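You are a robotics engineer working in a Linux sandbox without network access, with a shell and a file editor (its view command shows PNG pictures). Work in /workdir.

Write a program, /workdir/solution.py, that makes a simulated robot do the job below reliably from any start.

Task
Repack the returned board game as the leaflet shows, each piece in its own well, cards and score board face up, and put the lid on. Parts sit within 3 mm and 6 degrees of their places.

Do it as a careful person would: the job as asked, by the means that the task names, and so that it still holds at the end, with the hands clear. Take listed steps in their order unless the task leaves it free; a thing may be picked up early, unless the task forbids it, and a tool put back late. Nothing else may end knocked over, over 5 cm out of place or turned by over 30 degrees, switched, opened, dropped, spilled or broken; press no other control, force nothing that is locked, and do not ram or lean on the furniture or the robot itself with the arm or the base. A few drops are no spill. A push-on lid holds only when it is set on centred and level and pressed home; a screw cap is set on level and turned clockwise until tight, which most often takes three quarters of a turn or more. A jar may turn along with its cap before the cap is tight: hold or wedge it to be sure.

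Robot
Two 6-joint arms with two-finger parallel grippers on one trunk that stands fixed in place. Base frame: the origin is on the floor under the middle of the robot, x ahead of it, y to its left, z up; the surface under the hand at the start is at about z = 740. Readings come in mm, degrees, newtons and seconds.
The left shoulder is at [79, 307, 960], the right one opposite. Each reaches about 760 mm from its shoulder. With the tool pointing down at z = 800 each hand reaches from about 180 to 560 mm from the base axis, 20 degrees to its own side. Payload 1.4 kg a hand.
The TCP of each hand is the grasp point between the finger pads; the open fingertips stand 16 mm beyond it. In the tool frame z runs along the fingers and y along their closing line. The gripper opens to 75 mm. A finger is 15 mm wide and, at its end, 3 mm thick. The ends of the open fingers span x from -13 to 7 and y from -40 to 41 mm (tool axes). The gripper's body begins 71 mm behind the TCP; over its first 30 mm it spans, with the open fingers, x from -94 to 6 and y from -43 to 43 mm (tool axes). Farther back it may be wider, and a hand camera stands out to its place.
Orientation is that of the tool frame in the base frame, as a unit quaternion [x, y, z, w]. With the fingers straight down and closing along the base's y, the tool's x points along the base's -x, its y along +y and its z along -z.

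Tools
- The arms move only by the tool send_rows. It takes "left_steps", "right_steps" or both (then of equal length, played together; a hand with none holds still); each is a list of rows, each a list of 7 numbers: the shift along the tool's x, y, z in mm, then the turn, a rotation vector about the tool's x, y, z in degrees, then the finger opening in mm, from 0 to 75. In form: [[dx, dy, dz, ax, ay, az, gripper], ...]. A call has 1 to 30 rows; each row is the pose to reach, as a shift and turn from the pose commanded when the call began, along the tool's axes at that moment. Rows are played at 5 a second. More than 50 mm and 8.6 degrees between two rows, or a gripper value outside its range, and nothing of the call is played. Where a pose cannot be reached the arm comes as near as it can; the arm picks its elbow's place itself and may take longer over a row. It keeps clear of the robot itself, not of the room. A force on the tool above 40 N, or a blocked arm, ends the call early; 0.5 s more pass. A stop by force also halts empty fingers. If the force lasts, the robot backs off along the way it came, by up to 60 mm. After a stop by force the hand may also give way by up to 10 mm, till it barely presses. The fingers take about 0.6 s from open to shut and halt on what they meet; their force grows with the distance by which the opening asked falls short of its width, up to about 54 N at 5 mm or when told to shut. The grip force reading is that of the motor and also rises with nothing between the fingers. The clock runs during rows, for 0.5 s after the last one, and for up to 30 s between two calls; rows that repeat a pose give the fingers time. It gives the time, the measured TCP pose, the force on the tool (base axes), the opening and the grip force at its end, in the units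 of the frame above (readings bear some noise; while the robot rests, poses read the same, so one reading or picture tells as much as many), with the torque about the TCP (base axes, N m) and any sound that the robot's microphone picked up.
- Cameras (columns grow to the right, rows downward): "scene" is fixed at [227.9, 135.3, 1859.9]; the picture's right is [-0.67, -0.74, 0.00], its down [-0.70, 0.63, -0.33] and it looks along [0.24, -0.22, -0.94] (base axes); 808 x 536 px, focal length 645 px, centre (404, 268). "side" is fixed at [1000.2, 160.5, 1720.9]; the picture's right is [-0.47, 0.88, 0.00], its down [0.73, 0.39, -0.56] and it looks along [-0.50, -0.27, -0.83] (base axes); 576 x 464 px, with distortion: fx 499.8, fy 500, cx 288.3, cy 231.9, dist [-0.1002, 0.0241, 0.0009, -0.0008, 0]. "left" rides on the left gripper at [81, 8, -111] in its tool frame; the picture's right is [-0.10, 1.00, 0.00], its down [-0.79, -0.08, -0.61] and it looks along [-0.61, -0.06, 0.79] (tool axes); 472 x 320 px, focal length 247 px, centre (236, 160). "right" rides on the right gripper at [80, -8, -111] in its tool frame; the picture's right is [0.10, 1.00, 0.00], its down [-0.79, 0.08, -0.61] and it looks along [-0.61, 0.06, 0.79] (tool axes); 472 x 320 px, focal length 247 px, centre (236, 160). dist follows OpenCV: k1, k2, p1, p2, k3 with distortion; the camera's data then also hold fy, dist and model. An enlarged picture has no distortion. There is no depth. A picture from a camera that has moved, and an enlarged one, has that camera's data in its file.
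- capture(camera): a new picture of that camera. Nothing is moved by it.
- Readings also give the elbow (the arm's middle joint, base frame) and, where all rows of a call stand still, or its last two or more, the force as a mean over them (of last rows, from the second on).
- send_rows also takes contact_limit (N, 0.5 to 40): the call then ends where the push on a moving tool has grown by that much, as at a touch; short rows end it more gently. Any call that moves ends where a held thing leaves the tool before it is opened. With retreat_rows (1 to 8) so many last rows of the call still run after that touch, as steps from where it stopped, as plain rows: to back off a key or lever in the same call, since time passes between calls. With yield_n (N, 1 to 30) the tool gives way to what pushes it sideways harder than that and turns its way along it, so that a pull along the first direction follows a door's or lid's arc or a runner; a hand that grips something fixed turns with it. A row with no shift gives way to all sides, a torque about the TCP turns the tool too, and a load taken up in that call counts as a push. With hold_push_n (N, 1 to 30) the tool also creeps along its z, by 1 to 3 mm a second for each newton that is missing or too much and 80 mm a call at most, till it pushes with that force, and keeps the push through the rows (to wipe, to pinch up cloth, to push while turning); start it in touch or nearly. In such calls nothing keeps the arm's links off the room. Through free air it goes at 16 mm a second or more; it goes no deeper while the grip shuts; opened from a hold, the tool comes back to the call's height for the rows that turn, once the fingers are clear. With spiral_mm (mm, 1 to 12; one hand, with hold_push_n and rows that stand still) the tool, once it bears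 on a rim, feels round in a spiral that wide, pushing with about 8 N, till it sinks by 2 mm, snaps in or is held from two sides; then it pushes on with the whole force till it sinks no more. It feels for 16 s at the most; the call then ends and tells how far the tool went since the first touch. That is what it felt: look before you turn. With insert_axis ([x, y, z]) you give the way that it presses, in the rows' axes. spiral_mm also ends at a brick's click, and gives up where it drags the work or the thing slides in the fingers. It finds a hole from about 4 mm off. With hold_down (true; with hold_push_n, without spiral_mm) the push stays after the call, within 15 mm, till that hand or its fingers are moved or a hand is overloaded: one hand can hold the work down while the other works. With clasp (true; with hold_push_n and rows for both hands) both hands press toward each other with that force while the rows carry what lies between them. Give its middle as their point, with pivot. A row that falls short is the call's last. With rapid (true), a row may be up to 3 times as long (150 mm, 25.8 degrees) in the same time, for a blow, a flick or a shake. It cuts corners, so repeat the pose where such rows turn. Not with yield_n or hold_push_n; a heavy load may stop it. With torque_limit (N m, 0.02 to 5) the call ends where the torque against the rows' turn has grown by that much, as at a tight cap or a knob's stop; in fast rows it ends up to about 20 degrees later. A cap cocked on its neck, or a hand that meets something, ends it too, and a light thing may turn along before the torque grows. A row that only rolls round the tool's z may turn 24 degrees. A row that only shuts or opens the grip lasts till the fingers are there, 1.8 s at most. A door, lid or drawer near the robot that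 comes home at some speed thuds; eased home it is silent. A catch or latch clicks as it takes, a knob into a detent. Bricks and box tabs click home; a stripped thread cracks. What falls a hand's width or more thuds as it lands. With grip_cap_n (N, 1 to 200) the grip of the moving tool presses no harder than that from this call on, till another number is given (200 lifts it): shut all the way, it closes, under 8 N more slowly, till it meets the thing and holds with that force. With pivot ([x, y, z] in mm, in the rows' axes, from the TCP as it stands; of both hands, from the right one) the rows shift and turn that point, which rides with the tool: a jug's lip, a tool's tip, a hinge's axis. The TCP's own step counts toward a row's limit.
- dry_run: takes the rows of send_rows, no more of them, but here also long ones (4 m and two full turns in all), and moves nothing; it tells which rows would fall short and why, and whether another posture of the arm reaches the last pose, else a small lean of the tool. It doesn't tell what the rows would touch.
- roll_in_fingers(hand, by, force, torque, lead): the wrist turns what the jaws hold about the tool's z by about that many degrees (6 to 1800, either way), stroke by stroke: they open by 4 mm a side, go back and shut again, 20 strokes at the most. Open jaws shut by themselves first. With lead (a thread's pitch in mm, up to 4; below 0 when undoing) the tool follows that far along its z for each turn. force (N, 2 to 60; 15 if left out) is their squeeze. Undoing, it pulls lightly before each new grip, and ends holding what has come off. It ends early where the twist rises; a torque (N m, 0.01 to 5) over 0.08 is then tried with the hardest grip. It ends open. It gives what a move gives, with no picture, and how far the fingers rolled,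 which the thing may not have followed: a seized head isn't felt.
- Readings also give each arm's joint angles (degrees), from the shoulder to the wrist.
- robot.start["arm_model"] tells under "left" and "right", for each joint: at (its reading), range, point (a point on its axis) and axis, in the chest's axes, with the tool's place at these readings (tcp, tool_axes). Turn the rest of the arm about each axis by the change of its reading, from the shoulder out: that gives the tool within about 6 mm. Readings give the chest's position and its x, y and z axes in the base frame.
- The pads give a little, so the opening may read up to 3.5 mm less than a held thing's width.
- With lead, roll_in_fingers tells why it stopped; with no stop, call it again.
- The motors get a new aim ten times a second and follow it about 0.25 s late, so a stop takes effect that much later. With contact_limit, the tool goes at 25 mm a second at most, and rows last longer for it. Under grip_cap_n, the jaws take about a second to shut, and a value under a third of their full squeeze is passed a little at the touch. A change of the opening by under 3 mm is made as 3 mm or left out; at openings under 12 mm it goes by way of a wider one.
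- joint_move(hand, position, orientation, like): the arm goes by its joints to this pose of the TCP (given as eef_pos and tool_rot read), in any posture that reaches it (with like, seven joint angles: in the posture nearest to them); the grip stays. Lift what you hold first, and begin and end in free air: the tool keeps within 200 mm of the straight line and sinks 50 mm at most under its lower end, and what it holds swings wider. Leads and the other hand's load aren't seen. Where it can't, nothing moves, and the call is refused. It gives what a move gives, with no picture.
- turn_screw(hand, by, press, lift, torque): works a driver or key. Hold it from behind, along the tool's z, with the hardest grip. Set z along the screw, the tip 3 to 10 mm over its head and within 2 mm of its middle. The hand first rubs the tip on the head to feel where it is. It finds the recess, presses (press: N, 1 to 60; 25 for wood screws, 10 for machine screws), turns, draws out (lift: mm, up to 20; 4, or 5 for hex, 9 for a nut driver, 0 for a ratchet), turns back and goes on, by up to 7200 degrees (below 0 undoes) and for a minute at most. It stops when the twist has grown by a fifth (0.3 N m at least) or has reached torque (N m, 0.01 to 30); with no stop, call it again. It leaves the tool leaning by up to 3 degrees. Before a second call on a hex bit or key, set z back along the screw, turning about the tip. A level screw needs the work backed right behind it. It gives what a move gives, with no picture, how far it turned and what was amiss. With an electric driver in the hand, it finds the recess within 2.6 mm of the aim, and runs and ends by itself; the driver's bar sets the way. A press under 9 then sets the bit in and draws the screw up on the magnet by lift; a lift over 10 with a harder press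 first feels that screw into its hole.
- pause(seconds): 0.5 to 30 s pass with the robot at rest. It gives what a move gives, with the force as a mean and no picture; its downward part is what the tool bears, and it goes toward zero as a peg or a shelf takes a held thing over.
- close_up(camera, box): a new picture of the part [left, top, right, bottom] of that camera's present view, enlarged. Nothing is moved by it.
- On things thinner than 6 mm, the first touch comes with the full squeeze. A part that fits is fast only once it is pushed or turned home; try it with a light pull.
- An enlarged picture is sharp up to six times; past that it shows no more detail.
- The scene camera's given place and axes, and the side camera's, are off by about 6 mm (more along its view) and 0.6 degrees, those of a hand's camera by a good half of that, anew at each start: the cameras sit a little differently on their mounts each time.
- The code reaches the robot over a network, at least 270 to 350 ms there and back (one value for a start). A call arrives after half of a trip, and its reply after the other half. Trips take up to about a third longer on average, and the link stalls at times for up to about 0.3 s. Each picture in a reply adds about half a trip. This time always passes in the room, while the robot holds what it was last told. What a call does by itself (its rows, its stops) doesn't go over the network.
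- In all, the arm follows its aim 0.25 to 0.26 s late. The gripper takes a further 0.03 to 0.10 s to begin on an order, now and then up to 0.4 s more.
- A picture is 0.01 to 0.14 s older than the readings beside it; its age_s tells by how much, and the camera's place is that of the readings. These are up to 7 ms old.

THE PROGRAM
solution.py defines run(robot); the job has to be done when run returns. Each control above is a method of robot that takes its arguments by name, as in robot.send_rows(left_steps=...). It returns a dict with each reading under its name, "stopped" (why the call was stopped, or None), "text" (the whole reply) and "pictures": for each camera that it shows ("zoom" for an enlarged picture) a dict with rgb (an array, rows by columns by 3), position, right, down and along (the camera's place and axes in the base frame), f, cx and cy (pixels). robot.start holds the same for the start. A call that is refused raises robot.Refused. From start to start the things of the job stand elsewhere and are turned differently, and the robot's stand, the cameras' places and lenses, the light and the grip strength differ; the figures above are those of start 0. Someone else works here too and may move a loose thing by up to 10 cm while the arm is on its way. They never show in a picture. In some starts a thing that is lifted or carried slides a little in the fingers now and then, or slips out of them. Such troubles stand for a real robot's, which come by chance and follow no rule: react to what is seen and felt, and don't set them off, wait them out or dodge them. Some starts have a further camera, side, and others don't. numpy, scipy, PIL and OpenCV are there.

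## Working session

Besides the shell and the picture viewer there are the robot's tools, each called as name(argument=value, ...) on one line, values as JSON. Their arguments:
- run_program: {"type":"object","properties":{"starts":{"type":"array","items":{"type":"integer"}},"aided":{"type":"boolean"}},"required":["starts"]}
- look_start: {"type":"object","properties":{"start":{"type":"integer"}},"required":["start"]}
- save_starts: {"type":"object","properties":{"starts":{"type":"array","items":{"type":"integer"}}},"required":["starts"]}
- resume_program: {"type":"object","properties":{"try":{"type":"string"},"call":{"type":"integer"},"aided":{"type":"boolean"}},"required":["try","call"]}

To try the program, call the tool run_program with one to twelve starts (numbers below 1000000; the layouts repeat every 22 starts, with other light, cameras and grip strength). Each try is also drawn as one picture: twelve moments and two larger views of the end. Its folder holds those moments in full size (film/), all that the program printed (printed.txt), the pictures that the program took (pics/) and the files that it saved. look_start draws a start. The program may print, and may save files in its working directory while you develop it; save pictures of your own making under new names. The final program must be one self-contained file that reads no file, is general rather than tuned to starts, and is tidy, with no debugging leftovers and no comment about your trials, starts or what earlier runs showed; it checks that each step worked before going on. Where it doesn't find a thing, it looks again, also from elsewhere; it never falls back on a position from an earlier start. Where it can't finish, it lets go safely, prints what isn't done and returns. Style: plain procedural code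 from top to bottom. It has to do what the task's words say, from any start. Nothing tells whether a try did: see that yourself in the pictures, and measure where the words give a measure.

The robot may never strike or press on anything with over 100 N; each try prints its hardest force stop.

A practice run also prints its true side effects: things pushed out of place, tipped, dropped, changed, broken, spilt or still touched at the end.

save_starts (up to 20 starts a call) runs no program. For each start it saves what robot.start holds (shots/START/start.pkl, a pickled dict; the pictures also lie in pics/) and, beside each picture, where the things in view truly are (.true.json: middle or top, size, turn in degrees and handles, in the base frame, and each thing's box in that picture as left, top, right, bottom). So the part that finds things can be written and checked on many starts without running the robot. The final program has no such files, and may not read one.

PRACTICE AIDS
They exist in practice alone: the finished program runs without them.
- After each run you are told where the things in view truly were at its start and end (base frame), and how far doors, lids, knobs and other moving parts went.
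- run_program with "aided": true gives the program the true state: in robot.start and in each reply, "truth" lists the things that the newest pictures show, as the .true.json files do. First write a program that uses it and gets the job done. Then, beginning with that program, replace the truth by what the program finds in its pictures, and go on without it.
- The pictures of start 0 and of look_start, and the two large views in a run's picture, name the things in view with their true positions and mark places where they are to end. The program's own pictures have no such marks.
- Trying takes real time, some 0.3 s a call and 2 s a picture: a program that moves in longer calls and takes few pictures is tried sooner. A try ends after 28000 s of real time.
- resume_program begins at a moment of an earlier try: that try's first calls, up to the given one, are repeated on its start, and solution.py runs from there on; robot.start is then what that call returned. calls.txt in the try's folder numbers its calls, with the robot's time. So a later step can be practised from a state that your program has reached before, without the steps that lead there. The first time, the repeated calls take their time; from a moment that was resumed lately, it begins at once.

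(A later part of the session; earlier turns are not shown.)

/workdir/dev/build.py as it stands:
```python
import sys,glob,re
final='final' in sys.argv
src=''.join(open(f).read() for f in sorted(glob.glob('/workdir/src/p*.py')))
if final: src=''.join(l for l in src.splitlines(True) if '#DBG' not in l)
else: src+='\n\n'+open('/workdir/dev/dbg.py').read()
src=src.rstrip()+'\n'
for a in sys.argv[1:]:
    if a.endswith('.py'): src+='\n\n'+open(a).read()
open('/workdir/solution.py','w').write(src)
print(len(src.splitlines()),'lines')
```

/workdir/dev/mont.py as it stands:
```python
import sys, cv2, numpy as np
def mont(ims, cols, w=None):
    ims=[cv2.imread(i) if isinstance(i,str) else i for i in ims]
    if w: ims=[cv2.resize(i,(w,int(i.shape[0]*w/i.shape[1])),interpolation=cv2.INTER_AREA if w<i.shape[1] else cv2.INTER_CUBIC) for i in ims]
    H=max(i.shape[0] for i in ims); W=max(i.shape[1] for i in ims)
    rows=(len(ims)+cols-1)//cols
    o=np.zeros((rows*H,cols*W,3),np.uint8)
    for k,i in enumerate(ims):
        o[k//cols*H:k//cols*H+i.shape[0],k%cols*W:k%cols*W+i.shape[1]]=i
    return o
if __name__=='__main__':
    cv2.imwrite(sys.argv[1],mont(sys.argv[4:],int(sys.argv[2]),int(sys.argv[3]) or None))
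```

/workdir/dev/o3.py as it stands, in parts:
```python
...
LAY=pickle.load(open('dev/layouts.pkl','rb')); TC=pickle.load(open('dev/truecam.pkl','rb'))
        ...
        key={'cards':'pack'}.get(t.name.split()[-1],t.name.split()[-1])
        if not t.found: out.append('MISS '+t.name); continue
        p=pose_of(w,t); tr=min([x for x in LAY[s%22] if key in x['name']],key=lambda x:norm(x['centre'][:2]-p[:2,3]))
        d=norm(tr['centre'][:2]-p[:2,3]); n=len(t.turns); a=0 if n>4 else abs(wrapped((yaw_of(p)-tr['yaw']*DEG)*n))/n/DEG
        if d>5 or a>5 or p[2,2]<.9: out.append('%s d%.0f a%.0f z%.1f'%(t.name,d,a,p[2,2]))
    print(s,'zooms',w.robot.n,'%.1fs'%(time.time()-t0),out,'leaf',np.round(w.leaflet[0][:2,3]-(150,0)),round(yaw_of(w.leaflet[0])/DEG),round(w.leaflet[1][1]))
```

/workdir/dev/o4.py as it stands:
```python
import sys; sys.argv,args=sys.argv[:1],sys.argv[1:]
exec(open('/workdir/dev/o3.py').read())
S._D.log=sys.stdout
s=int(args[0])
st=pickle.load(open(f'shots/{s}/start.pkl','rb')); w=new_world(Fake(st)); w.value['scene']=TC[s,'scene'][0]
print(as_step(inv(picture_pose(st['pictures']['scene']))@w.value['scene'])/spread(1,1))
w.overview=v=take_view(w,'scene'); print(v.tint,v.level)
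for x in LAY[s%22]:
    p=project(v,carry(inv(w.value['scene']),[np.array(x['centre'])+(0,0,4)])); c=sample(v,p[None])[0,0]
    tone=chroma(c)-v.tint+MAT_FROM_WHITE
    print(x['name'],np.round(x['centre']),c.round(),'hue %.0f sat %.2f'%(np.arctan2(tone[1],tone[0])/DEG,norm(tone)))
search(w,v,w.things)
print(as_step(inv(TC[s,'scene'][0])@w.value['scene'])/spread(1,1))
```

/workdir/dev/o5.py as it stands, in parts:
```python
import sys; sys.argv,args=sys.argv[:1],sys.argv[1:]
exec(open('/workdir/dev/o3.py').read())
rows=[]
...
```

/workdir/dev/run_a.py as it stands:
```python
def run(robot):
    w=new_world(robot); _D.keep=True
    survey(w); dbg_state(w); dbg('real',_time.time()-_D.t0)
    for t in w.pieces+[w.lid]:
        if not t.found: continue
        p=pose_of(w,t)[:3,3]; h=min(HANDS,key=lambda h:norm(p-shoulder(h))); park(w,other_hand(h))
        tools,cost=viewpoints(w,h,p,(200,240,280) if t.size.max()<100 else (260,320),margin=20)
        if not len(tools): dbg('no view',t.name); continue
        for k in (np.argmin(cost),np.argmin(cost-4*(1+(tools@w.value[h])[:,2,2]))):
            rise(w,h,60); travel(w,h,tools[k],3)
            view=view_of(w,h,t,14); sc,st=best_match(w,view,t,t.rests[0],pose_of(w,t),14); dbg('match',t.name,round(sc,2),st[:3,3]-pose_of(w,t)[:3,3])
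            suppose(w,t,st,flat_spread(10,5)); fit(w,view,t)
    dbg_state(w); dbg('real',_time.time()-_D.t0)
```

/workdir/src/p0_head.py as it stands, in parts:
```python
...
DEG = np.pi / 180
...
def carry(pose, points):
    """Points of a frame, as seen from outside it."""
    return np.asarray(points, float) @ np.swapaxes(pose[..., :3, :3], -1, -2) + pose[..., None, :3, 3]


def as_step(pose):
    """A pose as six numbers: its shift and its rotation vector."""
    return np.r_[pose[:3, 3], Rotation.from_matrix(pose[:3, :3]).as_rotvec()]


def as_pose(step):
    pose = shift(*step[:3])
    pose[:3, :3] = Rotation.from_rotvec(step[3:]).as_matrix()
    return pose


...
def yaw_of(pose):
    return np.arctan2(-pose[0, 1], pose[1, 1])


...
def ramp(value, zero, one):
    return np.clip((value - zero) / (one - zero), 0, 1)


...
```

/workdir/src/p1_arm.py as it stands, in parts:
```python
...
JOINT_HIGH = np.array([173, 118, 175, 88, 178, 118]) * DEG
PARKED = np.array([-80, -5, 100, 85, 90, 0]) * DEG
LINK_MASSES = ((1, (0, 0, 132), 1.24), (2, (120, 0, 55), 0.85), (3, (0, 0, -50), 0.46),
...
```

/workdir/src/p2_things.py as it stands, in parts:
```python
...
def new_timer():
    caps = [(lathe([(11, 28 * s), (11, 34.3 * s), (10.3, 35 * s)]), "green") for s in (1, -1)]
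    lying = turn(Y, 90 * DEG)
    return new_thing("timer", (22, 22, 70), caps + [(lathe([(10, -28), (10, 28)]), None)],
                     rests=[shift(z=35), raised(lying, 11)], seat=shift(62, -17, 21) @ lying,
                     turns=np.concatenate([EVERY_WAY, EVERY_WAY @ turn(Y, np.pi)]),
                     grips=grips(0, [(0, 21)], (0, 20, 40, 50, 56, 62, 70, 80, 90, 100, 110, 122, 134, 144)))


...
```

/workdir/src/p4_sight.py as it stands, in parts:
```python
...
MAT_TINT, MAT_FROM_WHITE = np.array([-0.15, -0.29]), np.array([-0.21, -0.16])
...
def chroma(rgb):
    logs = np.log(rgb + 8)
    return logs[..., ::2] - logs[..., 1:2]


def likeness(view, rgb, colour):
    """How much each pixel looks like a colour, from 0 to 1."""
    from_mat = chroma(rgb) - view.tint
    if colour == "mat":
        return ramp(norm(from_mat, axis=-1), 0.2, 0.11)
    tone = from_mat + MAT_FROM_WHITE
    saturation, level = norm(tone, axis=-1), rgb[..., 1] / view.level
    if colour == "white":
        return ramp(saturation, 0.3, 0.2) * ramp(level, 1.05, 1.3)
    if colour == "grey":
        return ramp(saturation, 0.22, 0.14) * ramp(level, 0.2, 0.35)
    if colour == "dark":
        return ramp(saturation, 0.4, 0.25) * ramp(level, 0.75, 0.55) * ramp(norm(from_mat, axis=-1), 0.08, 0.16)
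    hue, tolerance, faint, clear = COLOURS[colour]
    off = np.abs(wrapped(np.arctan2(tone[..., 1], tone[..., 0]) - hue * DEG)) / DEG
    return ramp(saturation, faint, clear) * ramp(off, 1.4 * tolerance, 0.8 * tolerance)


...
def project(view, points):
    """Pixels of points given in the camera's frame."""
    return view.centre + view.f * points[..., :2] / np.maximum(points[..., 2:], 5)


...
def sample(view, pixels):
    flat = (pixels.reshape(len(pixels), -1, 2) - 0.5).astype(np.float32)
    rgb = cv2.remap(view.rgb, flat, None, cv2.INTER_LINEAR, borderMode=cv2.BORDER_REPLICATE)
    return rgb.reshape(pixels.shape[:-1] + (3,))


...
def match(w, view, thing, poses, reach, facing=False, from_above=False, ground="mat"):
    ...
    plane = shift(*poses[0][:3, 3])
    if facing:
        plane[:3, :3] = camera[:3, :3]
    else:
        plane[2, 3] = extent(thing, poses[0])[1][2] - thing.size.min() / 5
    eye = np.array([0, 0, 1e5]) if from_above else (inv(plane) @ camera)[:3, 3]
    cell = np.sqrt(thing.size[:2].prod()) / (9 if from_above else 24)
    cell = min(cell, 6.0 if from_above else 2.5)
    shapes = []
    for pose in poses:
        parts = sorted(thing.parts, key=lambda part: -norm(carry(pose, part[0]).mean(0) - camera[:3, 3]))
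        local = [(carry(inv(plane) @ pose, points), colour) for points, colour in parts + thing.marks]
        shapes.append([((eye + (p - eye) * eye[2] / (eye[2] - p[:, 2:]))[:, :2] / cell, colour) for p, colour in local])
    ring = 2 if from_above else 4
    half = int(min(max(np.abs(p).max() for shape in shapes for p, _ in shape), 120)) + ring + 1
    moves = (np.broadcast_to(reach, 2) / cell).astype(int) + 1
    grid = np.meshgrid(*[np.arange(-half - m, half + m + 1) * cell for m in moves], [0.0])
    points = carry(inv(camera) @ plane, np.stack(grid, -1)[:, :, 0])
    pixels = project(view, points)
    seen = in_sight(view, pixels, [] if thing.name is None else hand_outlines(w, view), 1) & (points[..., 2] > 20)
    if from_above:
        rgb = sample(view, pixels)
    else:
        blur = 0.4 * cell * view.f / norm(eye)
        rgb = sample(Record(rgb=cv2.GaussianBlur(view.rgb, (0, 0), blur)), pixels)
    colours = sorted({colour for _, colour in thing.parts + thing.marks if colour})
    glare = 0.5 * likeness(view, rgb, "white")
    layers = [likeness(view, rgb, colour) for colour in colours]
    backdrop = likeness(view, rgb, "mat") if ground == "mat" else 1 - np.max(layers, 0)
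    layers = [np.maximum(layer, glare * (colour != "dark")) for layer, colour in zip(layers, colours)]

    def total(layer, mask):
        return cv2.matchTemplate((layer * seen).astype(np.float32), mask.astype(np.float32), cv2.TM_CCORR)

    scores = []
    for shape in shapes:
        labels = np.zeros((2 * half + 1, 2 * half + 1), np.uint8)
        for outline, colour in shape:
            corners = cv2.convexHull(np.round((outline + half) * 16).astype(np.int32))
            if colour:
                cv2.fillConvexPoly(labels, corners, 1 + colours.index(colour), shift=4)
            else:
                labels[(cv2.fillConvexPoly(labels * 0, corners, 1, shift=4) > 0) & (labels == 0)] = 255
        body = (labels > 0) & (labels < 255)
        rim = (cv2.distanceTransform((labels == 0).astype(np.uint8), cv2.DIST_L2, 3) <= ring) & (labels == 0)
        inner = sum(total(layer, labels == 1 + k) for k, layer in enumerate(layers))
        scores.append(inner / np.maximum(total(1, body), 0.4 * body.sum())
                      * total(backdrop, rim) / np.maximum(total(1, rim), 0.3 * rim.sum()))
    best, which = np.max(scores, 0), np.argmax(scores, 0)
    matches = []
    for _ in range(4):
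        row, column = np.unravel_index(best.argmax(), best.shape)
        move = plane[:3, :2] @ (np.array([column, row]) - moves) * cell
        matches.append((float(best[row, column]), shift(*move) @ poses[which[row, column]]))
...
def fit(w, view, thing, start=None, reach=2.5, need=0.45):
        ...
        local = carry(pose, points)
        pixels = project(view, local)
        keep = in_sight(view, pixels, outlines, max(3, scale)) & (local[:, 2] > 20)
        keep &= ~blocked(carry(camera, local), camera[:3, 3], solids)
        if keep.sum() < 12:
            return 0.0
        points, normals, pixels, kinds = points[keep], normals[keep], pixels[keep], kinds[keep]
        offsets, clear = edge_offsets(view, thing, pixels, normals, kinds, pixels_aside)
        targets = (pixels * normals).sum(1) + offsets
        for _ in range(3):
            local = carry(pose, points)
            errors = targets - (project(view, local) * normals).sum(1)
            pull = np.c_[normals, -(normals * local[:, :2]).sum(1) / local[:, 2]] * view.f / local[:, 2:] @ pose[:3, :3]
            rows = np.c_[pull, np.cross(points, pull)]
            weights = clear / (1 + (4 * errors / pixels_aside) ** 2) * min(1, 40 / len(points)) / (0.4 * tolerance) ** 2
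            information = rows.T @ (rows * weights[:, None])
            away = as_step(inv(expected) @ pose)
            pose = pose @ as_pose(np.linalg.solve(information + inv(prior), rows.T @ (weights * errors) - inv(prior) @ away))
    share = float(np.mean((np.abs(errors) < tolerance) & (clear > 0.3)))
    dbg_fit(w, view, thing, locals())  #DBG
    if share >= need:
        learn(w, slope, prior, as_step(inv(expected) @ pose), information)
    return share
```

View /workdir/v/a.png

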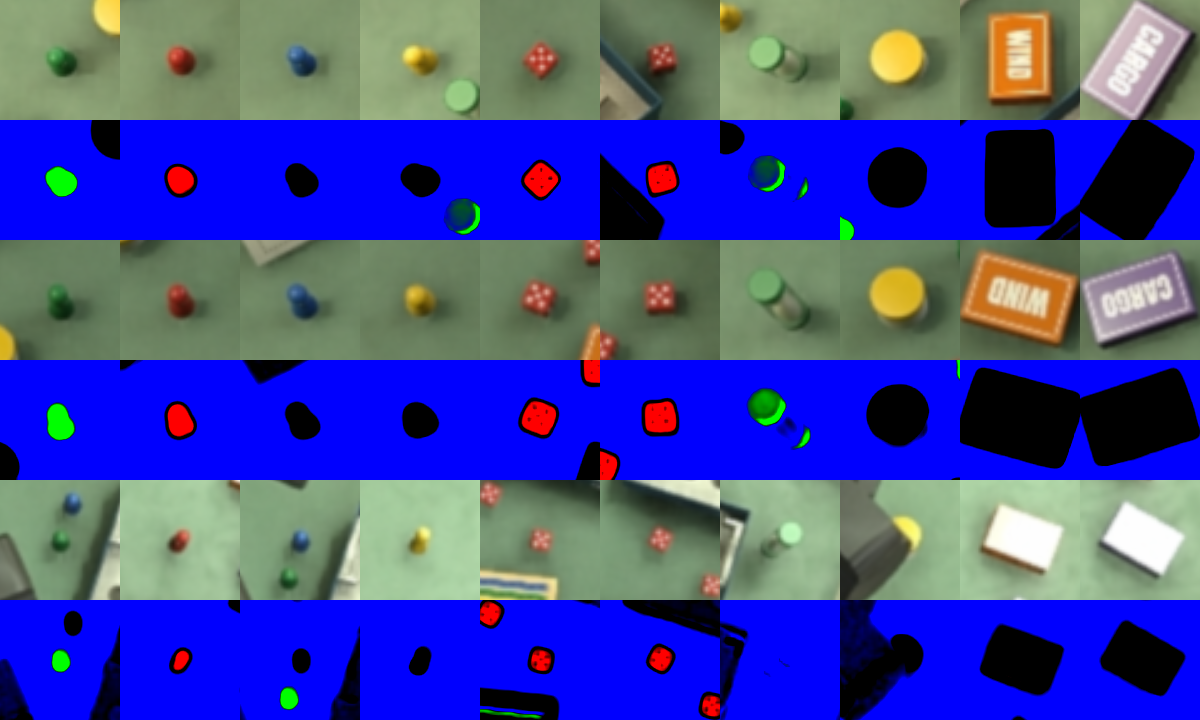

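```bash
cd /workdir; python - <<'E'
import re
p='src/p4_sight.py'; s=open(p).read()
s=s.replace('''    from_mat = chroma(rgb) - view.tint
    if colour == "mat":
        return ramp(norm(from_mat, axis=-1), 0.2, 0.11)
    tone = from_mat + MAT_FROM_WHITE
    saturation, level = norm(tone, axis=-1), rgb[..., 1] / view.level
    if colour == "white":
        return ramp(saturation, 0.3, 0.2) * ramp(level, 1.05, 1.3)
''','''    from_mat = chroma(rgb) - view.tint
    tone = from_mat + MAT_FROM_WHITE
    saturation, level = norm(tone, axis=-1), rgb[..., 1] / view.level
    if colour == "mat":
        return ramp(norm(from_mat, axis=-1), 0.2, 0.11)
    if colour == "mint":
        pale = ramp(norm(tone - 1.4 * MAT_FROM_WHITE, axis=-1), 0.26, 0.18) * ramp(level, 1.1, 1.22)
        return np.maximum(pale, likeness(view, rgb, "green"))
    if colour == "white":
        return ramp(saturation, 0.24, 0.16) * ramp(level, 1.05, 1.3)
''')
s=s.replace('''        local = [(carry(inv(plane) @ pose, points), colour) for points, colour in parts + thing.marks]
''','''        local = [(carry(inv(plane) @ pose, points), colour) for points, colour in parts + marks]
''')
s=s.replace('''    shapes = []
    for pose in poses:
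        parts''','''    marks = [(points, colour) for points, colour in thing.marks if np.ptp(points[:, 0]) > 3 * cell]
    shapes = []
    for pose in poses:
        parts''')
s=s.replace('''    ring = 2 if from_above else 4
''','''    gap, ring = (1.5, 3.5) if from_above else (1, 5)
''').replace("120)) + ring + 1","120) + ring + 1)")
s=s.replace('''        rgb = sample(view, pixels)
    else:''','''        rgb = sample(view, pixels)
        view = Record(tint=view.tint, level=cv2.medianBlur(rgb[..., 1].astype(np.uint8), 41) + 1.0)
    else:''')
s=s.replace("for _, colour in thing.parts + thing.marks if colour}","for _, colour in thing.parts + marks if colour}")
s=s.replace('''    backdrop = likeness(view, rgb, "mat") if ground == "mat" else 1 - np.max(layers, 0)
''','''    backdrop = (1 - np.max(layers, 0)) * (likeness(view, rgb, "mat") if ground == "mat" else 1)
''')
s=s.replace('''        rim = (cv2.distanceTransform((labels == 0).astype(np.uint8), cv2.DIST_L2, 3) <= ring) & (labels == 0)
''','''        distance = cv2.distanceTransform((labels == 0).astype(np.uint8), cv2.DIST_L2, 3)
        rim = (distance > gap) & (distance <= ring)
''')
open(p,'w').write(s)
p='src/p2_things.py'; s=open(p).read()
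s=s.replace('(10.3, 35 * s)]), "green")','(10.3, 35 * s)]), "mint")')
open(p,'w').write(s)
p='dev/o3.py'; s=open(p).read()
s=s.replace("for x in LAY[s%22] if key in x['name']],key=lambda x:norm(x['centre'][:2]-p[:2,3]))","for x in TC[s,'scene'][1] if key in x['name']] or [dict(centre=[0,0],yaw=0)],key=lambda x:norm(x['centre'][:2]-p[:2,3]))")
s=s.replace("print(s,'zooms',w.robot.n,'%.1fs'%(time.time()-t0),out,'leaf',np.round(w.leaflet[0][:2,3]-(150,0)),round(yaw_of(w.leaflet[0])/DEG),round(w.leaflet[1][1]))","print(s,w.robot.n,'%.0fs'%(time.time()-t0),len(TC[s,'scene'][1]),','.join(out))").replace("'MISS '+t.name","'-'+t.name")
open(p,'w').write(s)
E
python dev/build.py dev/run_a.py; export OMP_NUM_THREADS=1 OPENBLAS_NUM_THREADS=1; (python dev/o3.py $(seq 0 9) > /tmp/a & python dev/o3.py $(seq 10 19) > /tmp/b; wait; cat /tmp/a /tmp/b)
```

```text
1287 lines
0 19 12s 13 box d6 a0 z1.0,lid d6 a0 z1.0,orange cards d5 a0 z1.0,purple cards d7 a1 z1.0,tub d6 a0 z1.0,-timer,first die d6 a1 z1.0,-second die,green pawn d6 a0 z1.0,red pawn d5 a0 z1.0,yellow pawn d6 a0 z1.0,score board d6 a0 z1.0
1 13 10s 13 orange cards d6 a0 z1.0,-first die,-second die,green pawn d6 a0 z1.0,blue pawn d5 a0 z1.0,score board d5 a0 z1.0
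2 16 10s 13 -lid,orange cards d621 a75 z1.0,-tub,-second die,-score board
3 13 10s 13 box d5 a0 z1.0,purple cards d7 a1 z1.0,tub d5 a0 z1.0,timer d6 a0 z1.0,-first die,-second die,green pawn d5 a0 z1.0,yellow pawn d6 a0 z1.0,score board d6 a0 z1.0
4 16 10s 13 -lid,-orange cards,-first die,-second die,score board d31 a0 z1.0
5 19 12s 13 box d11 a1 z1.0,lid d15 a0 z1.0,orange cards d10 a1 z1.0,purple cards d13 a2 z1.0,tub d14 a0 z1.0,-timer,-first die,-second die,green pawn d11 a0 z1.0,red pawn d11 a0 z1.0,blue pawn d11 a0 z1.0,yellow pawn d13 a0 z1.0,-score board
6 33 16s 13 box d23 a1 z1.0,lid d27 a0 z1.0,-orange cards,-purple cards,-tub,timer d23 a0 z1.0,-first die,-second die,-green pawn,-red pawn,-blue pawn,-yellow pawn,score board d13 a0 z1.0
7 14 10s 13 box d8 a0 z1.0,orange cards d7 a0 z1.0,-purple cards,tub d6 a0 z1.0,timer d6 a0 z1.0,-first die,-second die,green pawn d6 a0 z1.0,red pawn d7 a0 z1.0,blue pawn d8 a0 z1.0,yellow pawn d8 a0 z1.0,-score board
8 24 13s 13 box d24 a0 z1.0,orange cards d24 a1 z1.0,purple cards d23 a0 z1.0,tub d16 a0 z1.0,-timer,-first die,-second die,green pawn d22 a0 z1.0,-red pawn,-blue pawn,yellow pawn d23 a0 z1.0,-score board
9 32 14s 13 box d34 a0 z1.0,lid d19 a1 z1.0,-orange cards,-purple cards,-tub,-timer,-first die,-second die,-green pawn,-red pawn,blue pawn d28 a0 z-0.1,-yellow pawn,-score board
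10 13 10s 13 box d11 a0 z1.0,lid d6 a1 z1.0,orange cards d10 a0 z1.0,purple cards d11 a1 z1.0,tub d14 a0 z1.0,timer d11 a0 z1.0,-first die,-second die,green pawn d11 a0 z1.0,red pawn d12 a0 z1.0,blue pawn d10 a0 z1.0,yellow pawn d10 a0 z1.0,-score board
11 25 12s 13 box d29 a0 z1.0,lid d13 a0 z1.0,-orange cards,-purple cards,-tub,timer d356 a0 z0.0,-first die,-second die,green pawn d29 a0 z1.0,-red pawn,-blue pawn,yellow pawn d31 a0 z1.0,-score board
12 22 13s 13 box d18 a0 z1.0,lid d23 a0 z1.0,-orange cards,purple cards d18 a0 z1.0,-tub,-timer,-first die,-second die,green pawn d18 a0 z1.0,red pawn d18 a0 z1.0,blue pawn d17 a0 z1.0,yellow pawn d19 a0 z1.0,-score board
13 23 12s 13 box d9 a0 z1.0,lid d9 a0 z1.0,orange cards d8 a0 z1.0,purple cards d8 a1 z1.0,-tub,timer d8 a0 z1.0,-first die,-second die,green pawn d6 a0 z1.0,-red pawn,blue pawn d7 a0 z1.0,-yellow pawn,score board d18 a2 z1.0
14 13 10s 13 box d7 a0 z1.0,lid d7 a0 z1.0,orange cards d7 a0 z1.0,purple cards d10 a0 z1.0,tub d8 a0 z1.0,timer d8 a0 z1.0,first die d10 a1 z1.0,-second die,green pawn d9 a0 z1.0,red pawn d8 a0 z1.0,blue pawn d7 a0 z1.0,yellow pawn d9 a0 z1.0,score board d9 a0 z1.0
15 13 9s 13 purple cards d6 a0 z1.0,tub d7 a0 z1.0,timer d6 a0 z1.0,first die d5 a1 z1.0,second die d7 a1 z1.0,green pawn d7 a0 z1.0,blue pawn d7 a0 z1.0,yellow pawn d8 a0 z1.0
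16 19 12s 13 box d7 a0 z1.0,-orange cards,-purple cards,tub d7 a0 z1.0,-timer,-first die,-second die,green pawn d6 a0 z1.0,red pawn d7 a0 z1.0,blue pawn d8 a0 z1.0,yellow pawn d8 a0 z1.0,score board d6 a0 z1.0
17 13 10s 13 box d18 a179 z1.0,lid d6 a0 z1.0,orange cards d6 a0 z1.0,purple cards d8 a4 z1.0,tub d8 a0 z1.0,timer d6 a0 z1.0,-first die,-second die,blue pawn d6 a0 z1.0,yellow pawn d6 a0 z1.0,score board d6 a1 z1.0
18 14 10s 13 orange cards d5 a2 z1.0,tub d6 a0 z1.0,-first die,-second die,blue pawn d6 a0 z1.0,yellow pawn d6 a0 z1.0
19 24 13s 13 box d9 a1 z1.0,lid d8 a0 z1.0,orange cards d8 a1 z1.0,purple cards d7 a3 z1.0,tub d6 a0 z1.0,-timer,-first die,-second die,green pawn d11 a0 z1.0,-red pawn,blue pawn d11 a0 z1.0,yellow pawn d12 a0 z1.0,-score board
```

```bash
cd /workdir; cat dev/truecam.py; python - <<'E'
import pickle
for s in range(0,12):
    st=pickle.load(open(f'shots/{s}/start.pkl','rb'))
    print(s,{k:(p['rgb'].shape[:2],round(p['f']),round(p['cx']),round(p['cy']),'dist' in p) for k,p in st['pictures'].items() if k!='right'})
E
python dev/o4.py 9 | cut -c1-150 | grep -v "^game\|^card" | head -30
```

```text
import sys,json,glob; sys.path.insert(0,'/workdir/dev')
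from vis0 import *
from scipy.optimize import least_squares
def corners(t):
    s=np.array(t['size'])/2; V=np.array([(x,y,z) for x in(-1,1) for y in(-1,1) for z in(-1,1)])*s
    return V@rz(np.radians(t['yaw'])).T+t['centre']
out={}
for s in range(40):
    d=pickle.load(open(f'shots/{s}/start.pkl','rb'))
    for cam in ('scene','left','right'):
        c=d['pictures'][cam]; th=json.load(open(glob.glob(f'shots/{s}/pics/*{cam}.true.json')[0]))['things']; H,W=c['rgb'].shape[:2]
        T0=ortho(campose(c)); use=[t for t in th if 'box' in t and t['box'][0]>1 and t['box'][1]>1 and t['box'][2]<W-2 and t['box'][3]<H-2 and 'leaf' not in t['name']]
        def f(p):
            T=inv(T0@ex(p)); r=[]
            for t in use:
                U=pix(c,ap(T,corners(t))); b=np.array(t['box'],float); r+=list((U.min(0)+U.max(0))/2-(b[:2]+b[2:])/2)
            return np.r_[r,p/([6]*3+[.01]*3 if cam=='scene' else [8]*3+[.05]*3)]
        o=least_squares(f,np.zeros(6),loss='soft_l1'); out[s,cam]=(T0@ex(o.x),th)
        if cam=='scene' and s<12: print(s,len(use),o.x[:3],np.degrees(o.x[3:]),np.abs(o.fun[:-6]).mean())
pickle.dump(out,open('dev/truecam.pkl','wb'))
0 {'scene': ((536, 808), 645, 404, 268, False), 'left': ((320, 472), 247, 236, 160, False), 'side': ((464, 576), 500, 288, 232, True)}
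1 {'scene': ((536, 808), 634, 404, 268, False), 'left': ((320, 472), 247, 236, 160, False), 'side': ((464, 576), 561, 288, 232, True)}
2 {'scene': ((536, 808), 685, 404, 268, False), 'left': ((320, 472), 247, 236, 160, False), 'side': ((464, 576), 429, 288, 232, True)}
3 {'scene': ((536, 808), 736, 404, 268, False), 'left': ((320, 472), 247, 236, 160, False), 'side': ((464, 576), 561, 288, 232, True)}
4 {'scene': ((536, 808), 711, 404, 268, False), 'left': ((320, 472), 247, 236, 160, False), 'side': ((464, 576), 561, 288, 232, True)}
5 {'scene': ((536, 808), 687, 404, 268, False), 'left': ((320, 472), 247, 236, 160, False), 'side': ((464, 576), 527, 288, 232, True)}
6 {'scene': ((536, 808), 517, 404, 268, False), 'left': ((320, 472), 247, 236, 160, False), 'side': ((464, 576), 425, 288, 232, True)}
7 {'scene': ((536, 808), 736, 404, 268, False), 'left': ((320, 472), 247, 236, 160, False), 'side': ((464, 576), 475, 288, 232, True)}
8 {'scene': ((536, 808), 525, 404, 268, False), 'left': ((320, 472), 247, 236, 160, False), 'side': ((464, 576), 549, 288, 232, True)}
9 {'scene': ((536, 808), 734, 404, 268, False), 'left': ((320, 472), 247, 236, 160, False), 'side': ((464, 576), 561, 288, 232, True)}
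10 {'scene': ((536, 808), 736, 404, 268, False), 'left': ((320, 472), 247, 236, 160, False), 'side': ((464, 576), 561, 288, 232, True)}
11 {'scene': ((536, 808), 487, 404, 268, False), 'left': ((320, 472), 247, 236, 160, False), 'side': ((464, 576), 561, 288, 232, True)}
[-1.19 -0.   -3.22  0.19 -0.84  0.73]
[-0.16 -0.27] 145.96463
blue game box [393.  31. 764.] [253. 254. 217.] hue -140 sat 0.06
sand timer [582. 147. 775.] [ 71. 104.  61.] hue -136 sat 0.54
token tub [648. 221. 753.] [254. 254. 175.] hue -101 sat 0.26
score board [ 312. -215.  746.] [227. 195.  93.] hue -81 sat 0.60
picture lid [ 582. -299.  756.] [254. 234. 155.] hue -83 sat 0.29
search scene box [394.  24. 740.] -> box 0.96 [('box', 0.96), ('lid', 0.32)]
  fit 1 scene box f1799 n311 share 0.48 step [-1.67  0.92  2.02] [ 1.01  0.21 -0.42] chi 2.8 REJECT
  fit 2 scene box f1799 n363 share 0.63 step [-0.11  2.41 -2.49] [ 0.73 -0.13 -0.49] chi 2.0 REJECT
  fit 3 scene box f1799 n364 share 0.74 step [ 0.09  2.86 -3.89] [ 1.71 -0.94 -0.7 ] chi 3.8 
search scene lid [ 580. -300.  756.] -> lid 0.6 [('lid', 0.6)]
  fit 4 scene lid f1745 n146 share 0.12 step [ 1.24  1.68 -0.72] [0.08 0.03 1.16] chi 0.3 REJECT
search scene timer [191.78 361.78 751.  ] -> timer 0.01 [('timer', 0.01)]
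search scene timer [194.22 -95.33 751.  ] -> timer 0.25 [('timer', 0.25)]
search scene timer [223.56 -48.89 751.  ] -> timer 0.35 [('timer', 0.35)]
search scene timer [248.   -39.11 775.  ] -> timer 0.13 [('timer', 0.13)]
search scene timer [172.22 352.   775.  ] -> timer 0.0 [('timer', 0.0)]
search scene timer [194.22 -53.78 751.  ] -> timer 0.38 [('timer', 0.38)]
search scene timer [582.89 146.67 775.  ] -> timer 0.43 [('timer', 0.43), ('green pawn', 0.2)]
search scene first die [614. -94. 749.] -> red pawn 0.37 [('first die', 0.09), ('second die', 0.09), ('red pawn', 0.13), ('red pawn', 0.08), ('red paw
search scene score board [ 304. -216.  746.] -> score board 0.11 [('score board', 0.11)]
search scene red pawn [672. -62. 756.] -> red pawn 0.39 [('red pawn', 0.08), ('first die', 0.1), ('second die', 0.1), ('red pawn', 0.39)]
search scene green pawn [366. 194. 756.] -> green pawn 0.14 [('green pawn', 0.11), ('green pawn', 0.14)]
search scene orange cards [ 556. -612.  749.] -> orange cards 0.27 [('orange cards', 0.27)]
search scene blue pawn [550. 300. 756.] -> blue pawn 0.58 [('blue pawn', 0.41), ('blue pawn', 0.36), ('blue pawn', 0.58)]
  fit 5 scene blue pawn f4402 n180 share 0.21 step [-1.6   1.59 -0.34] [-0.07  0.02  8.17] chi 0.9 REJECT
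search scene score board [ 358. -216.  746.] -> score board 0.09 [('score board', 0.09)]
search scene score board [ 550. -612.  746.] -> score board 0.11 [('score board', 0.11)]
search scene score board [ 610. -612.  746.] -> score board 0.18 [('score board', 0.18)]
```

```bash
cd /workdir; python - <<'E'
p='src/p4_sight.py'; s=open(p).read()
old=s[s.index("        targets = (pixels * normals).sum(1) + offsets"):s.index("    share = float(np.mean(")]
new='''        targets, bias = (pixels * normals).sum(1) + offsets, 0
        for _ in range(3):
            local = carry(pose, points)
            errors = targets - (project(view, local) * normals).sum(1)
            pull = np.c_[normals, -(normals * local[:, :2]).sum(1) / local[:, 2]] * view.f / local[:, 2:] @ pose[:3, :3]
            rows = np.c_[pull, np.cross(points, pull)]
            weights = clear / (1 + (4 * (errors - bias) / pixels_aside) ** 2) * min(1, 40 / len(points)) / (0.4 * tolerance) ** 2
            # Glare and blur shift all edges of one kind alike, so such a shift says little about the pose.
            members = (kinds[:, None] == np.arange(kinds.max() + 1)) * weights[:, None]
            means = (members / (members.sum(0) + (0.4 * tolerance) ** -2)).T
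            bias, telling = (means @ errors)[kinds], (rows - (means @ rows)[kinds]).T * weights
            information, away = telling @ rows, as_step(inv(expected) @ pose)
            pose = pose @ as_pose(np.linalg.solve(information + inv(prior), telling @ errors - inv(prior) @ away))
    errors -= bias
'''
s=s.replace(old,new)
open(p,'w').write(s)
E
python dev/build.py dev/run_a.py; export OMP_NUM_THREADS=1 OPENBLAS_NUM_THREADS=1; (python dev/o3.py 5 6 8 > /tmp/a & python dev/o3.py 9 11 12 > /tmp/b; wait; cat /tmp/a /tmp/b)
```

```text
1291 lines
5 15 11s 13 box d5 a0 z1.0,lid d6 a0 z1.0,purple cards d6 a2 z1.0,tub d8 a0 z1.0,timer d550 a0 z0.0,first die d5 a2 z1.0,-second die,green pawn d6 a0 z1.0,red pawn d5 a0 z1.0,blue pawn d5 a0 z1.0,yellow pawn d6 a0 z1.0,-score board
6 24 13s 13 box d18 a0 z1.0,lid d19 a0 z1.0,orange cards d15 a1 z1.0,purple cards d20 a0 z1.0,tub d17 a0 z1.0,-timer,-first die,-second die,green pawn d223 a0 z1.0,-red pawn,-blue pawn,-yellow pawn,score board d7 a0 z1.0
8 17 10s 13 box d14 a0 z1.0,orange cards d14 a0 z1.0,purple cards d15 a0 z1.0,tub d13 a0 z1.0,timer d14 a0 z1.0,-first die,-second die,green pawn d13 a0 z1.0,-red pawn,blue pawn d13 a0 z1.0,yellow pawn d13 a0 z1.0,-score board
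9 26 13s 13 box d6 a0 z1.0,lid d7 a0 z1.0,-orange cards,-purple cards,-tub,-timer,first die d6 a1 z1.0,-second die,green pawn d5 a0 z1.0,red pawn d6 a0 z1.0,blue pawn d6 a0 z1.0,-yellow pawn,score board d7 a0 z1.0
11 20 11s 13 box d16 a0 z1.0,lid d18 a0 z1.0,-orange cards,-purple cards,-tub,timer d351 a0 z0.0,-first die,-second die,green pawn d16 a0 z1.0,-red pawn,blue pawn d16 a0 z1.0,yellow pawn d17 a0 z1.0,score board d16 a0 z1.0
12 22 12s 13 box d12 a0 z1.0,lid d16 a0 z1.0,-orange cards,purple cards d11 a0 z1.0,-tub,-timer,-first die,-second die,green pawn d11 a0 z1.0,red pawn d11 a0 z1.0,blue pawn d10 a0 z1.0,yellow pawn d12 a0 z1.0,-score board
```

run_program(starts=[0,11])

```text
start 0: the program crashed; ended at 17 s after 16 calls; force stops 0; side effects: none; picture: runs/016_start0/film.png
truly, at the start (base frame, mm): blue game box middle [520.0, -90.0, 764.0], turned -90.0 degrees; game pawn middle [540.0, 180.0, 756.0], turned 149.0 degrees; game pawn middle [454.0, 135.0, 756.0], turned -132.0 degrees; game pawn middle [630.0, 105.0, 756.0], turned -15.0 degrees; game pawn middle [590.0, 267.0, 756.0], turned -69.0 degrees; game die middle [345.0, -62.0, 749.0], turned 5.0 degrees; game die middle [477.0, -233.0, 749.0], turned -30.0 degrees; sand timer middle [536.0, 254.0, 775.0], turned -60.0 degrees; token tub middle [538.0, 127.0, 753.0], turned 75.0 degrees; card pack middle [653.0, -49.0, 749.0], turned 141.0 degrees; card pack middle [455.0, 295.0, 749.0], turned 108.0 degrees; score board middle [288.0, -284.0, 746.0], turned -58.0 degrees; picture lid middle [549.0, -427.0, 756.0], turned 106.0 degrees
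truly, at the end (base frame, mm): blue game box middle [520.0, -90.0, 764.0], turned -90.0 degrees; game pawn middle [540.0, 180.0, 756.0], turned 149.0 degrees; game pawn middle [454.0, 135.0, 756.0], turned -132.0 degrees; game pawn middle [630.0, 105.0, 756.0], turned -15.0 degrees; game pawn middle [590.0, 267.0, 756.0], turned -69.0 degrees; game die middle [345.0, -62.0, 749.0], turned 5.0 degrees; game die middle [477.0, -233.0, 749.0], turned -30.0 degrees; sand timer middle [536.0, 254.0, 775.0], turned -60.0 degrees; token tub middle [538.0, 127.0, 753.0], turned 75.0 degrees; card pack middle [653.0, -49.0, 749.0], turned 141.0 degrees; card pack middle [455.0, 295.0, 749.0], turned 108.0 degrees; score board middle [288.0, -284.0, 746.0], turned -58.0 degrees; picture lid middle [549.0, -427.0, 756.0], turned 106.0 degrees
Traceback (most recent call last):
  File "solution.py", line 1281, in run
    survey(w); dbg_state(w); dbg('real',_time.time()-_D.t0)
    ~~~~~~^^^
  File "solution.py", line 1162, in survey
    calibrate(w)
    ~~~~~~~~~^^^
  File "solution.py", line 1202, in calibrate
    tools, cost = viewpoints(w, hand, middle, (270, 330, 400), (-18, 0, 18), 48)
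                  ~~~~~~~~~~^^^^^^^^^^^^^^^^^^^^^^^^^^^^^^^^^^^^^^^^^^^^^^^^^^^^
  File "solution.py", line 1013, in viewpoints
    cost = strain(w, hand, tools) + (1 + (tools @ mount)[:, 2, 2]) * 2
           ~~~~~~^^^^^^^^^^^^^^^^
  File "solution.py", line 870, in strain
    return np.where(margin.min(-1) > 4, (ramp(margin, (20, 15, 30, 15, 20, 20), 4) ** 2).sum(-1), np.inf)
                                         ~~~~^^^^^^^^^^^^^^^^^^^^^^^^^^^^^^^^^^^^^
  File "solution.py", line 93, in ramp
    return np.clip((value - zero) / (one - zero), 0, 1)
                                     ~~~~^~~~~~
TypeError: unsupported operand type(s) for -: 'int' and 'tuple'

start 11: the program crashed; ended at 17 s after 17 calls; force stops 0; side effects: none; picture: runs/016_start11/film.png
truly, at the start (base frame, mm): blue game box middle [519.0, 119.0, 764.0], turned 2.0 degrees; game pawn middle [366.0, 105.0, 756.0], turned 101.0 degrees; game pawn middle [590.0, 290.0, 756.0], turned -174.0 degrees; game pawn middle [364.0, 143.0, 756.0], turned -118.0 degrees; game pawn middle [507.0, 432.0, 756.0], turned -82.0 degrees; game die middle [524.0, -22.0, 749.0], turned -171.0 degrees; game die middle [464.0, 2.0, 749.0], turned -99.0 degrees; sand timer middle [663.0, 184.0, 775.0], turned 65.0 degrees; token tub middle [390.0, 310.0, 753.0], turned 86.0 degrees; card pack middle [650.0, 384.0, 749.0], turned 179.0 degrees; card pack middle [691.0, 298.0, 749.0], turned 170.0 degrees; score board middle [460.0, -99.0, 746.0], turned -166.0 degrees; picture lid middle [588.0, -320.0, 756.0], turned -93.0 degrees
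truly, at the end (base frame, mm): blue game box middle [519.0, 119.0, 764.0], turned 2.0 degrees; game pawn middle [366.0, 105.0, 756.0], turned 101.0 degrees; game pawn middle [590.0, 290.0, 756.0], turned -174.0 degrees; game pawn middle [364.0, 143.0, 756.0], turned -118.0 degrees; game pawn middle [507.0, 432.0, 756.0], turned -82.0 degrees; game die middle [524.0, -22.0, 749.0], turned -171.0 degrees; game die middle [464.0, 2.0, 749.0], turned -99.0 degrees; sand timer middle [663.0, 184.0, 775.0], turned 65.0 degrees; token tub middle [390.0, 310.0, 753.0], turned 86.0 degrees; card pack middle [650.0, 384.0, 749.0], turned 179.0 degrees; card pack middle [691.0, 298.0, 749.0], turned 170.0 degrees; score board middle [460.0, -99.0, 746.0], turned -166.0 degrees; picture lid middle [588.0, -320.0, 756.0], turned -93.0 degrees
Traceback (most recent call last):
  File "solution.py", line 1281, in run
    survey(w); dbg_state(w); dbg('real',_time.time()-_D.t0)
    ~~~~~~^^^
  File "solution.py", line 1162, in survey
    calibrate(w)
    ~~~~~~~~~^^^
  File "solution.py", line 1202, in calibrate
    tools, cost = viewpoints(w, hand, middle, (270, 330, 400), (-18, 0, 18), 48)
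                  ~~~~~~~~~~^^^^^^^^^^^^^^^^^^^^^^^^^^^^^^^^^^^^^^^^^^^^^^^^^^^^
  File "solution.py", line 1013, in viewpoints
    cost = strain(w, hand, tools) + (1 + (tools @ mount)[:, 2, 2]) * 2
           ~~~~~~^^^^^^^^^^^^^^^^
  File "solution.py", line 870, in strain
    return np.where(margin.min(-1) > 4, (ramp(margin, (20, 15, 30, 15, 20, 20), 4) ** 2).sum(-1), np.inf)
                                         ~~~~^^^^^^^^^^^^^^^^^^^^^^^^^^^^^^^^^^^^^
  File "solution.py", line 93, in ramp
    return np.clip((value - zero) / (one - zero), 0, 1)
                                     ~~~~^~~~~~
TypeError: unsupported operand type(s) for -: 'int' and 'tuple'
```

```bash
cd /workdir; sed -i 's/ramp(margin, (20, 15, 30, 15, 20, 20), 4)/ramp(margin, EASY_MARGIN, 4)/' src/p5_motion.py; sed -i 's/^PARKED = /EASY_MARGIN = np.array([20, 15, 30, 15, 20, 20])\nPARKED = /' src/p1_arm.py; python dev/build.py dev/run_a.py; cut -c1-170 runs/016_start11/log.txt; python dev/mont.py v/a.png 5 300 runs/016_start11/dbg/*.jpg
```

```text
1292 lines
search scene box [520. 108. 740.] -> box 0.89 [('box', 0.89)]
  fit 1 scene box f2218 n707 share 0.91 step [-0.57  1.21 -7.81] [-0.28  0.3  -0.43] chi 1.5 REJECT
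  fit 2 scene box f2218 n709 share 0.41 step [ -0.82   2.41 -15.13] [ 0.08 -0.04 -0.43] chi 2.0 REJECT
  fit 3 scene box f2218 n707 share 0.91 step [-0.62  1.13 -7.61] [-0.37  0.4  -0.41] chi 1.3 
search scene lid [ 580. -324.  756.] -> lid 0.79 [('lid', 0.79)]
  fit 4 scene lid f1738 n147 share 0.68 step [1.11 0.54 1.55] [-0.17 -0.1   0.61] chi 0.8 
search scene tub [390. 304. 753.] -> tub 0.9 [('tub', 0.9), ('yellow pawn', 0.42), ('yellow pawn', 0.44)]
  fit 5 scene tub f2921 n167 share 0.87 step [ 0.55  0.31 -0.02] [ 0.13 -0.02 -0.16] chi 0.7 
search scene green pawn [368.  98. 756.] -> green pawn 0.91 [('green pawn', 0.91), ('timer', 0.39), ('green pawn', 0.57), ('green pawn', 0.5)]
  fit 6 scene green pawn f2919 n76 share 0.93 step [ 0.44 -0.11 -0.38] [ 0.13 -0.14 -0.1 ] chi 0.9 
search scene score board [ 454. -102.  746.] -> score board 0.76 [('score board', 0.76)]
  fit 7 scene score board f2918 n167 share 0.99 step [-0.27 -0.01 -0.91] [ 0.05 -0.03 -0.02] chi 0.8 
search scene first die [462.  -2. 749.] -> first die 0.77 [('first die', 0.77), ('second die', 0.77), ('red pawn', 0.54), ('red pawn', 0.47)]
  fit 8 scene first die f2919 n91 share 0.88 step [-0.16 -0.21  0.04] [-0.06  0.12  4.92] chi 0.9 
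search scene blue pawn [366. 134. 756.] -> blue pawn 0.89 [('blue pawn', 0.89), ('blue pawn', 0.51)]
  fit 9 scene blue pawn f2918 n77 share 0.94 step [ 0.05 -0.45  0.11] [ 0.09 -0.02  2.91] chi 0.6 
search scene timer [663.56 176.   775.  ] -> timer 0.6 [('timer', 0.6)]
  fit 10 scene timer f2918 n136 share 0.64 step [-0.05 -0.54  0.23] [ 0.1 -0.2  3.2] chi 1.4 
search scene red pawn [522. -28. 756.] -> second die 0.73 [('red pawn', 0.55), ('second die', 0.73), ('red pawn', 0.45)]
  fit 11 scene second die f2919 n91 share 0.97 step [ 0.22  0.73 -0.04] [-0.   -0.12 -6.81] chi 1.0 
search scene yellow pawn [510. 414. 756.] -> yellow pawn 0.58 [('yellow pawn', 0.58)]
  fit 12 scene yellow pawn f2921 n92 share 0.98 step [0.34 4.91 0.12] [ 0.03  0.01 11.21] chi 1.2 
search scene red pawn [590. 276. 756.] -> red pawn 0.86 [('red pawn', 0.86), ('red pawn', 0.47)]
  fit 13 scene red pawn f2918 n85 share 0.99 step [-0.31 -0.23  0.14] [0.07 0.02 2.35] chi 0.6 
search scene purple cards [694. 288. 749.] -> purple cards 0.51 [('purple cards', 0.51), ('orange cards', 0.38)]
search scene orange cards [646. 372. 749.] -> orange cards 0.55 [('orange cards', 0.55), ('purple cards', 0.36)]
search scene purple cards [ 760. -192.  749.] -> purple cards 0.17 [('purple cards', 0.17)]
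```

View /workdir/v/a.png

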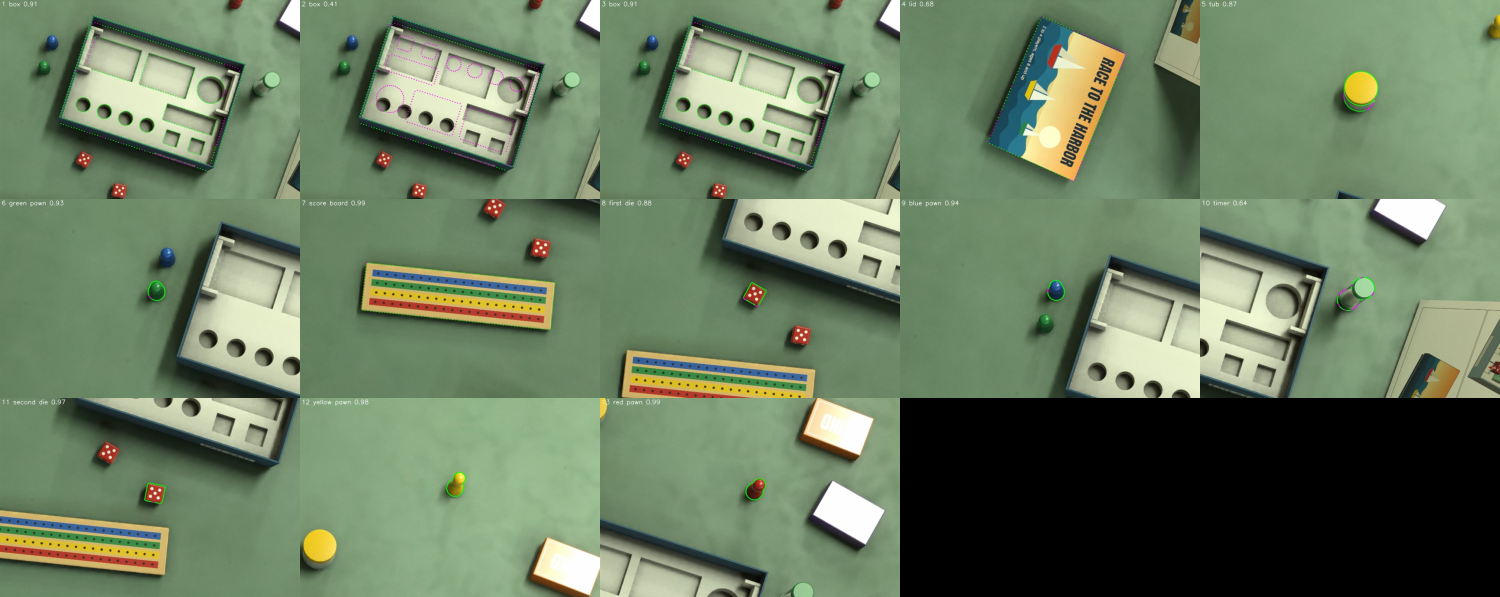

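run_program(starts=[11])

```text
start 11: the program ran to its end; ended at 277 s after 143 calls; force stops 0; side effects: none; picture: runs/017_start11/film.png
truly, at the start (base frame, mm): blue game box middle [519.0, 119.0, 764.0], turned 2.0 degrees; game pawn middle [366.0, 105.0, 756.0], turned 101.0 degrees; game pawn middle [590.0, 290.0, 756.0], turned -174.0 degrees; game pawn middle [364.0, 143.0, 756.0], turned -118.0 degrees; game pawn middle [507.0, 432.0, 756.0], turned -82.0 degrees; game die middle [524.0, -22.0, 749.0], turned -171.0 degrees; game die middle [464.0, 2.0, 749.0], turned -99.0 degrees; sand timer middle [663.0, 184.0, 775.0], turned 65.0 degrees; token tub middle [390.0, 310.0, 753.0], turned 86.0 degrees; card pack middle [650.0, 384.0, 749.0], turned 179.0 degrees; card pack middle [691.0, 298.0, 749.0], turned 170.0 degrees; score board middle [460.0, -99.0, 746.0], turned -166.0 degrees; picture lid middle [588.0, -320.0, 756.0], turned -93.0 degrees
truly, at the end (base frame, mm): blue game box middle [519.0, 119.0, 764.0], turned 2.0 degrees; game pawn middle [366.0, 105.0, 756.0], turned 101.0 degrees; game pawn middle [590.0, 290.0, 756.0], turned -174.0 degrees; game pawn middle [364.0, 143.0, 756.0], turned -118.0 degrees; game pawn middle [507.0, 432.0, 756.0], turned -82.0 degrees; game die middle [524.0, -22.0, 749.0], turned -171.0 degrees; game die middle [464.0, 2.0, 749.0], turned -99.0 degrees; sand timer middle [663.0, 184.0, 775.0], turned 65.0 degrees; token tub middle [390.0, 310.0, 753.0], turned 86.0 degrees; card pack middle [650.0, 384.0, 749.0], turned 179.0 degrees; card pack middle [691.0, 298.0, 749.0], turned 170.0 degrees; score board middle [460.0, -99.0, 746.0], turned -166.0 degrees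; picture lid middle [588.0, -320.0, 756.0], turned -93.0 degrees; leaflet middle [829.0, -1.0, 873.0], turned -91.0 degrees
```

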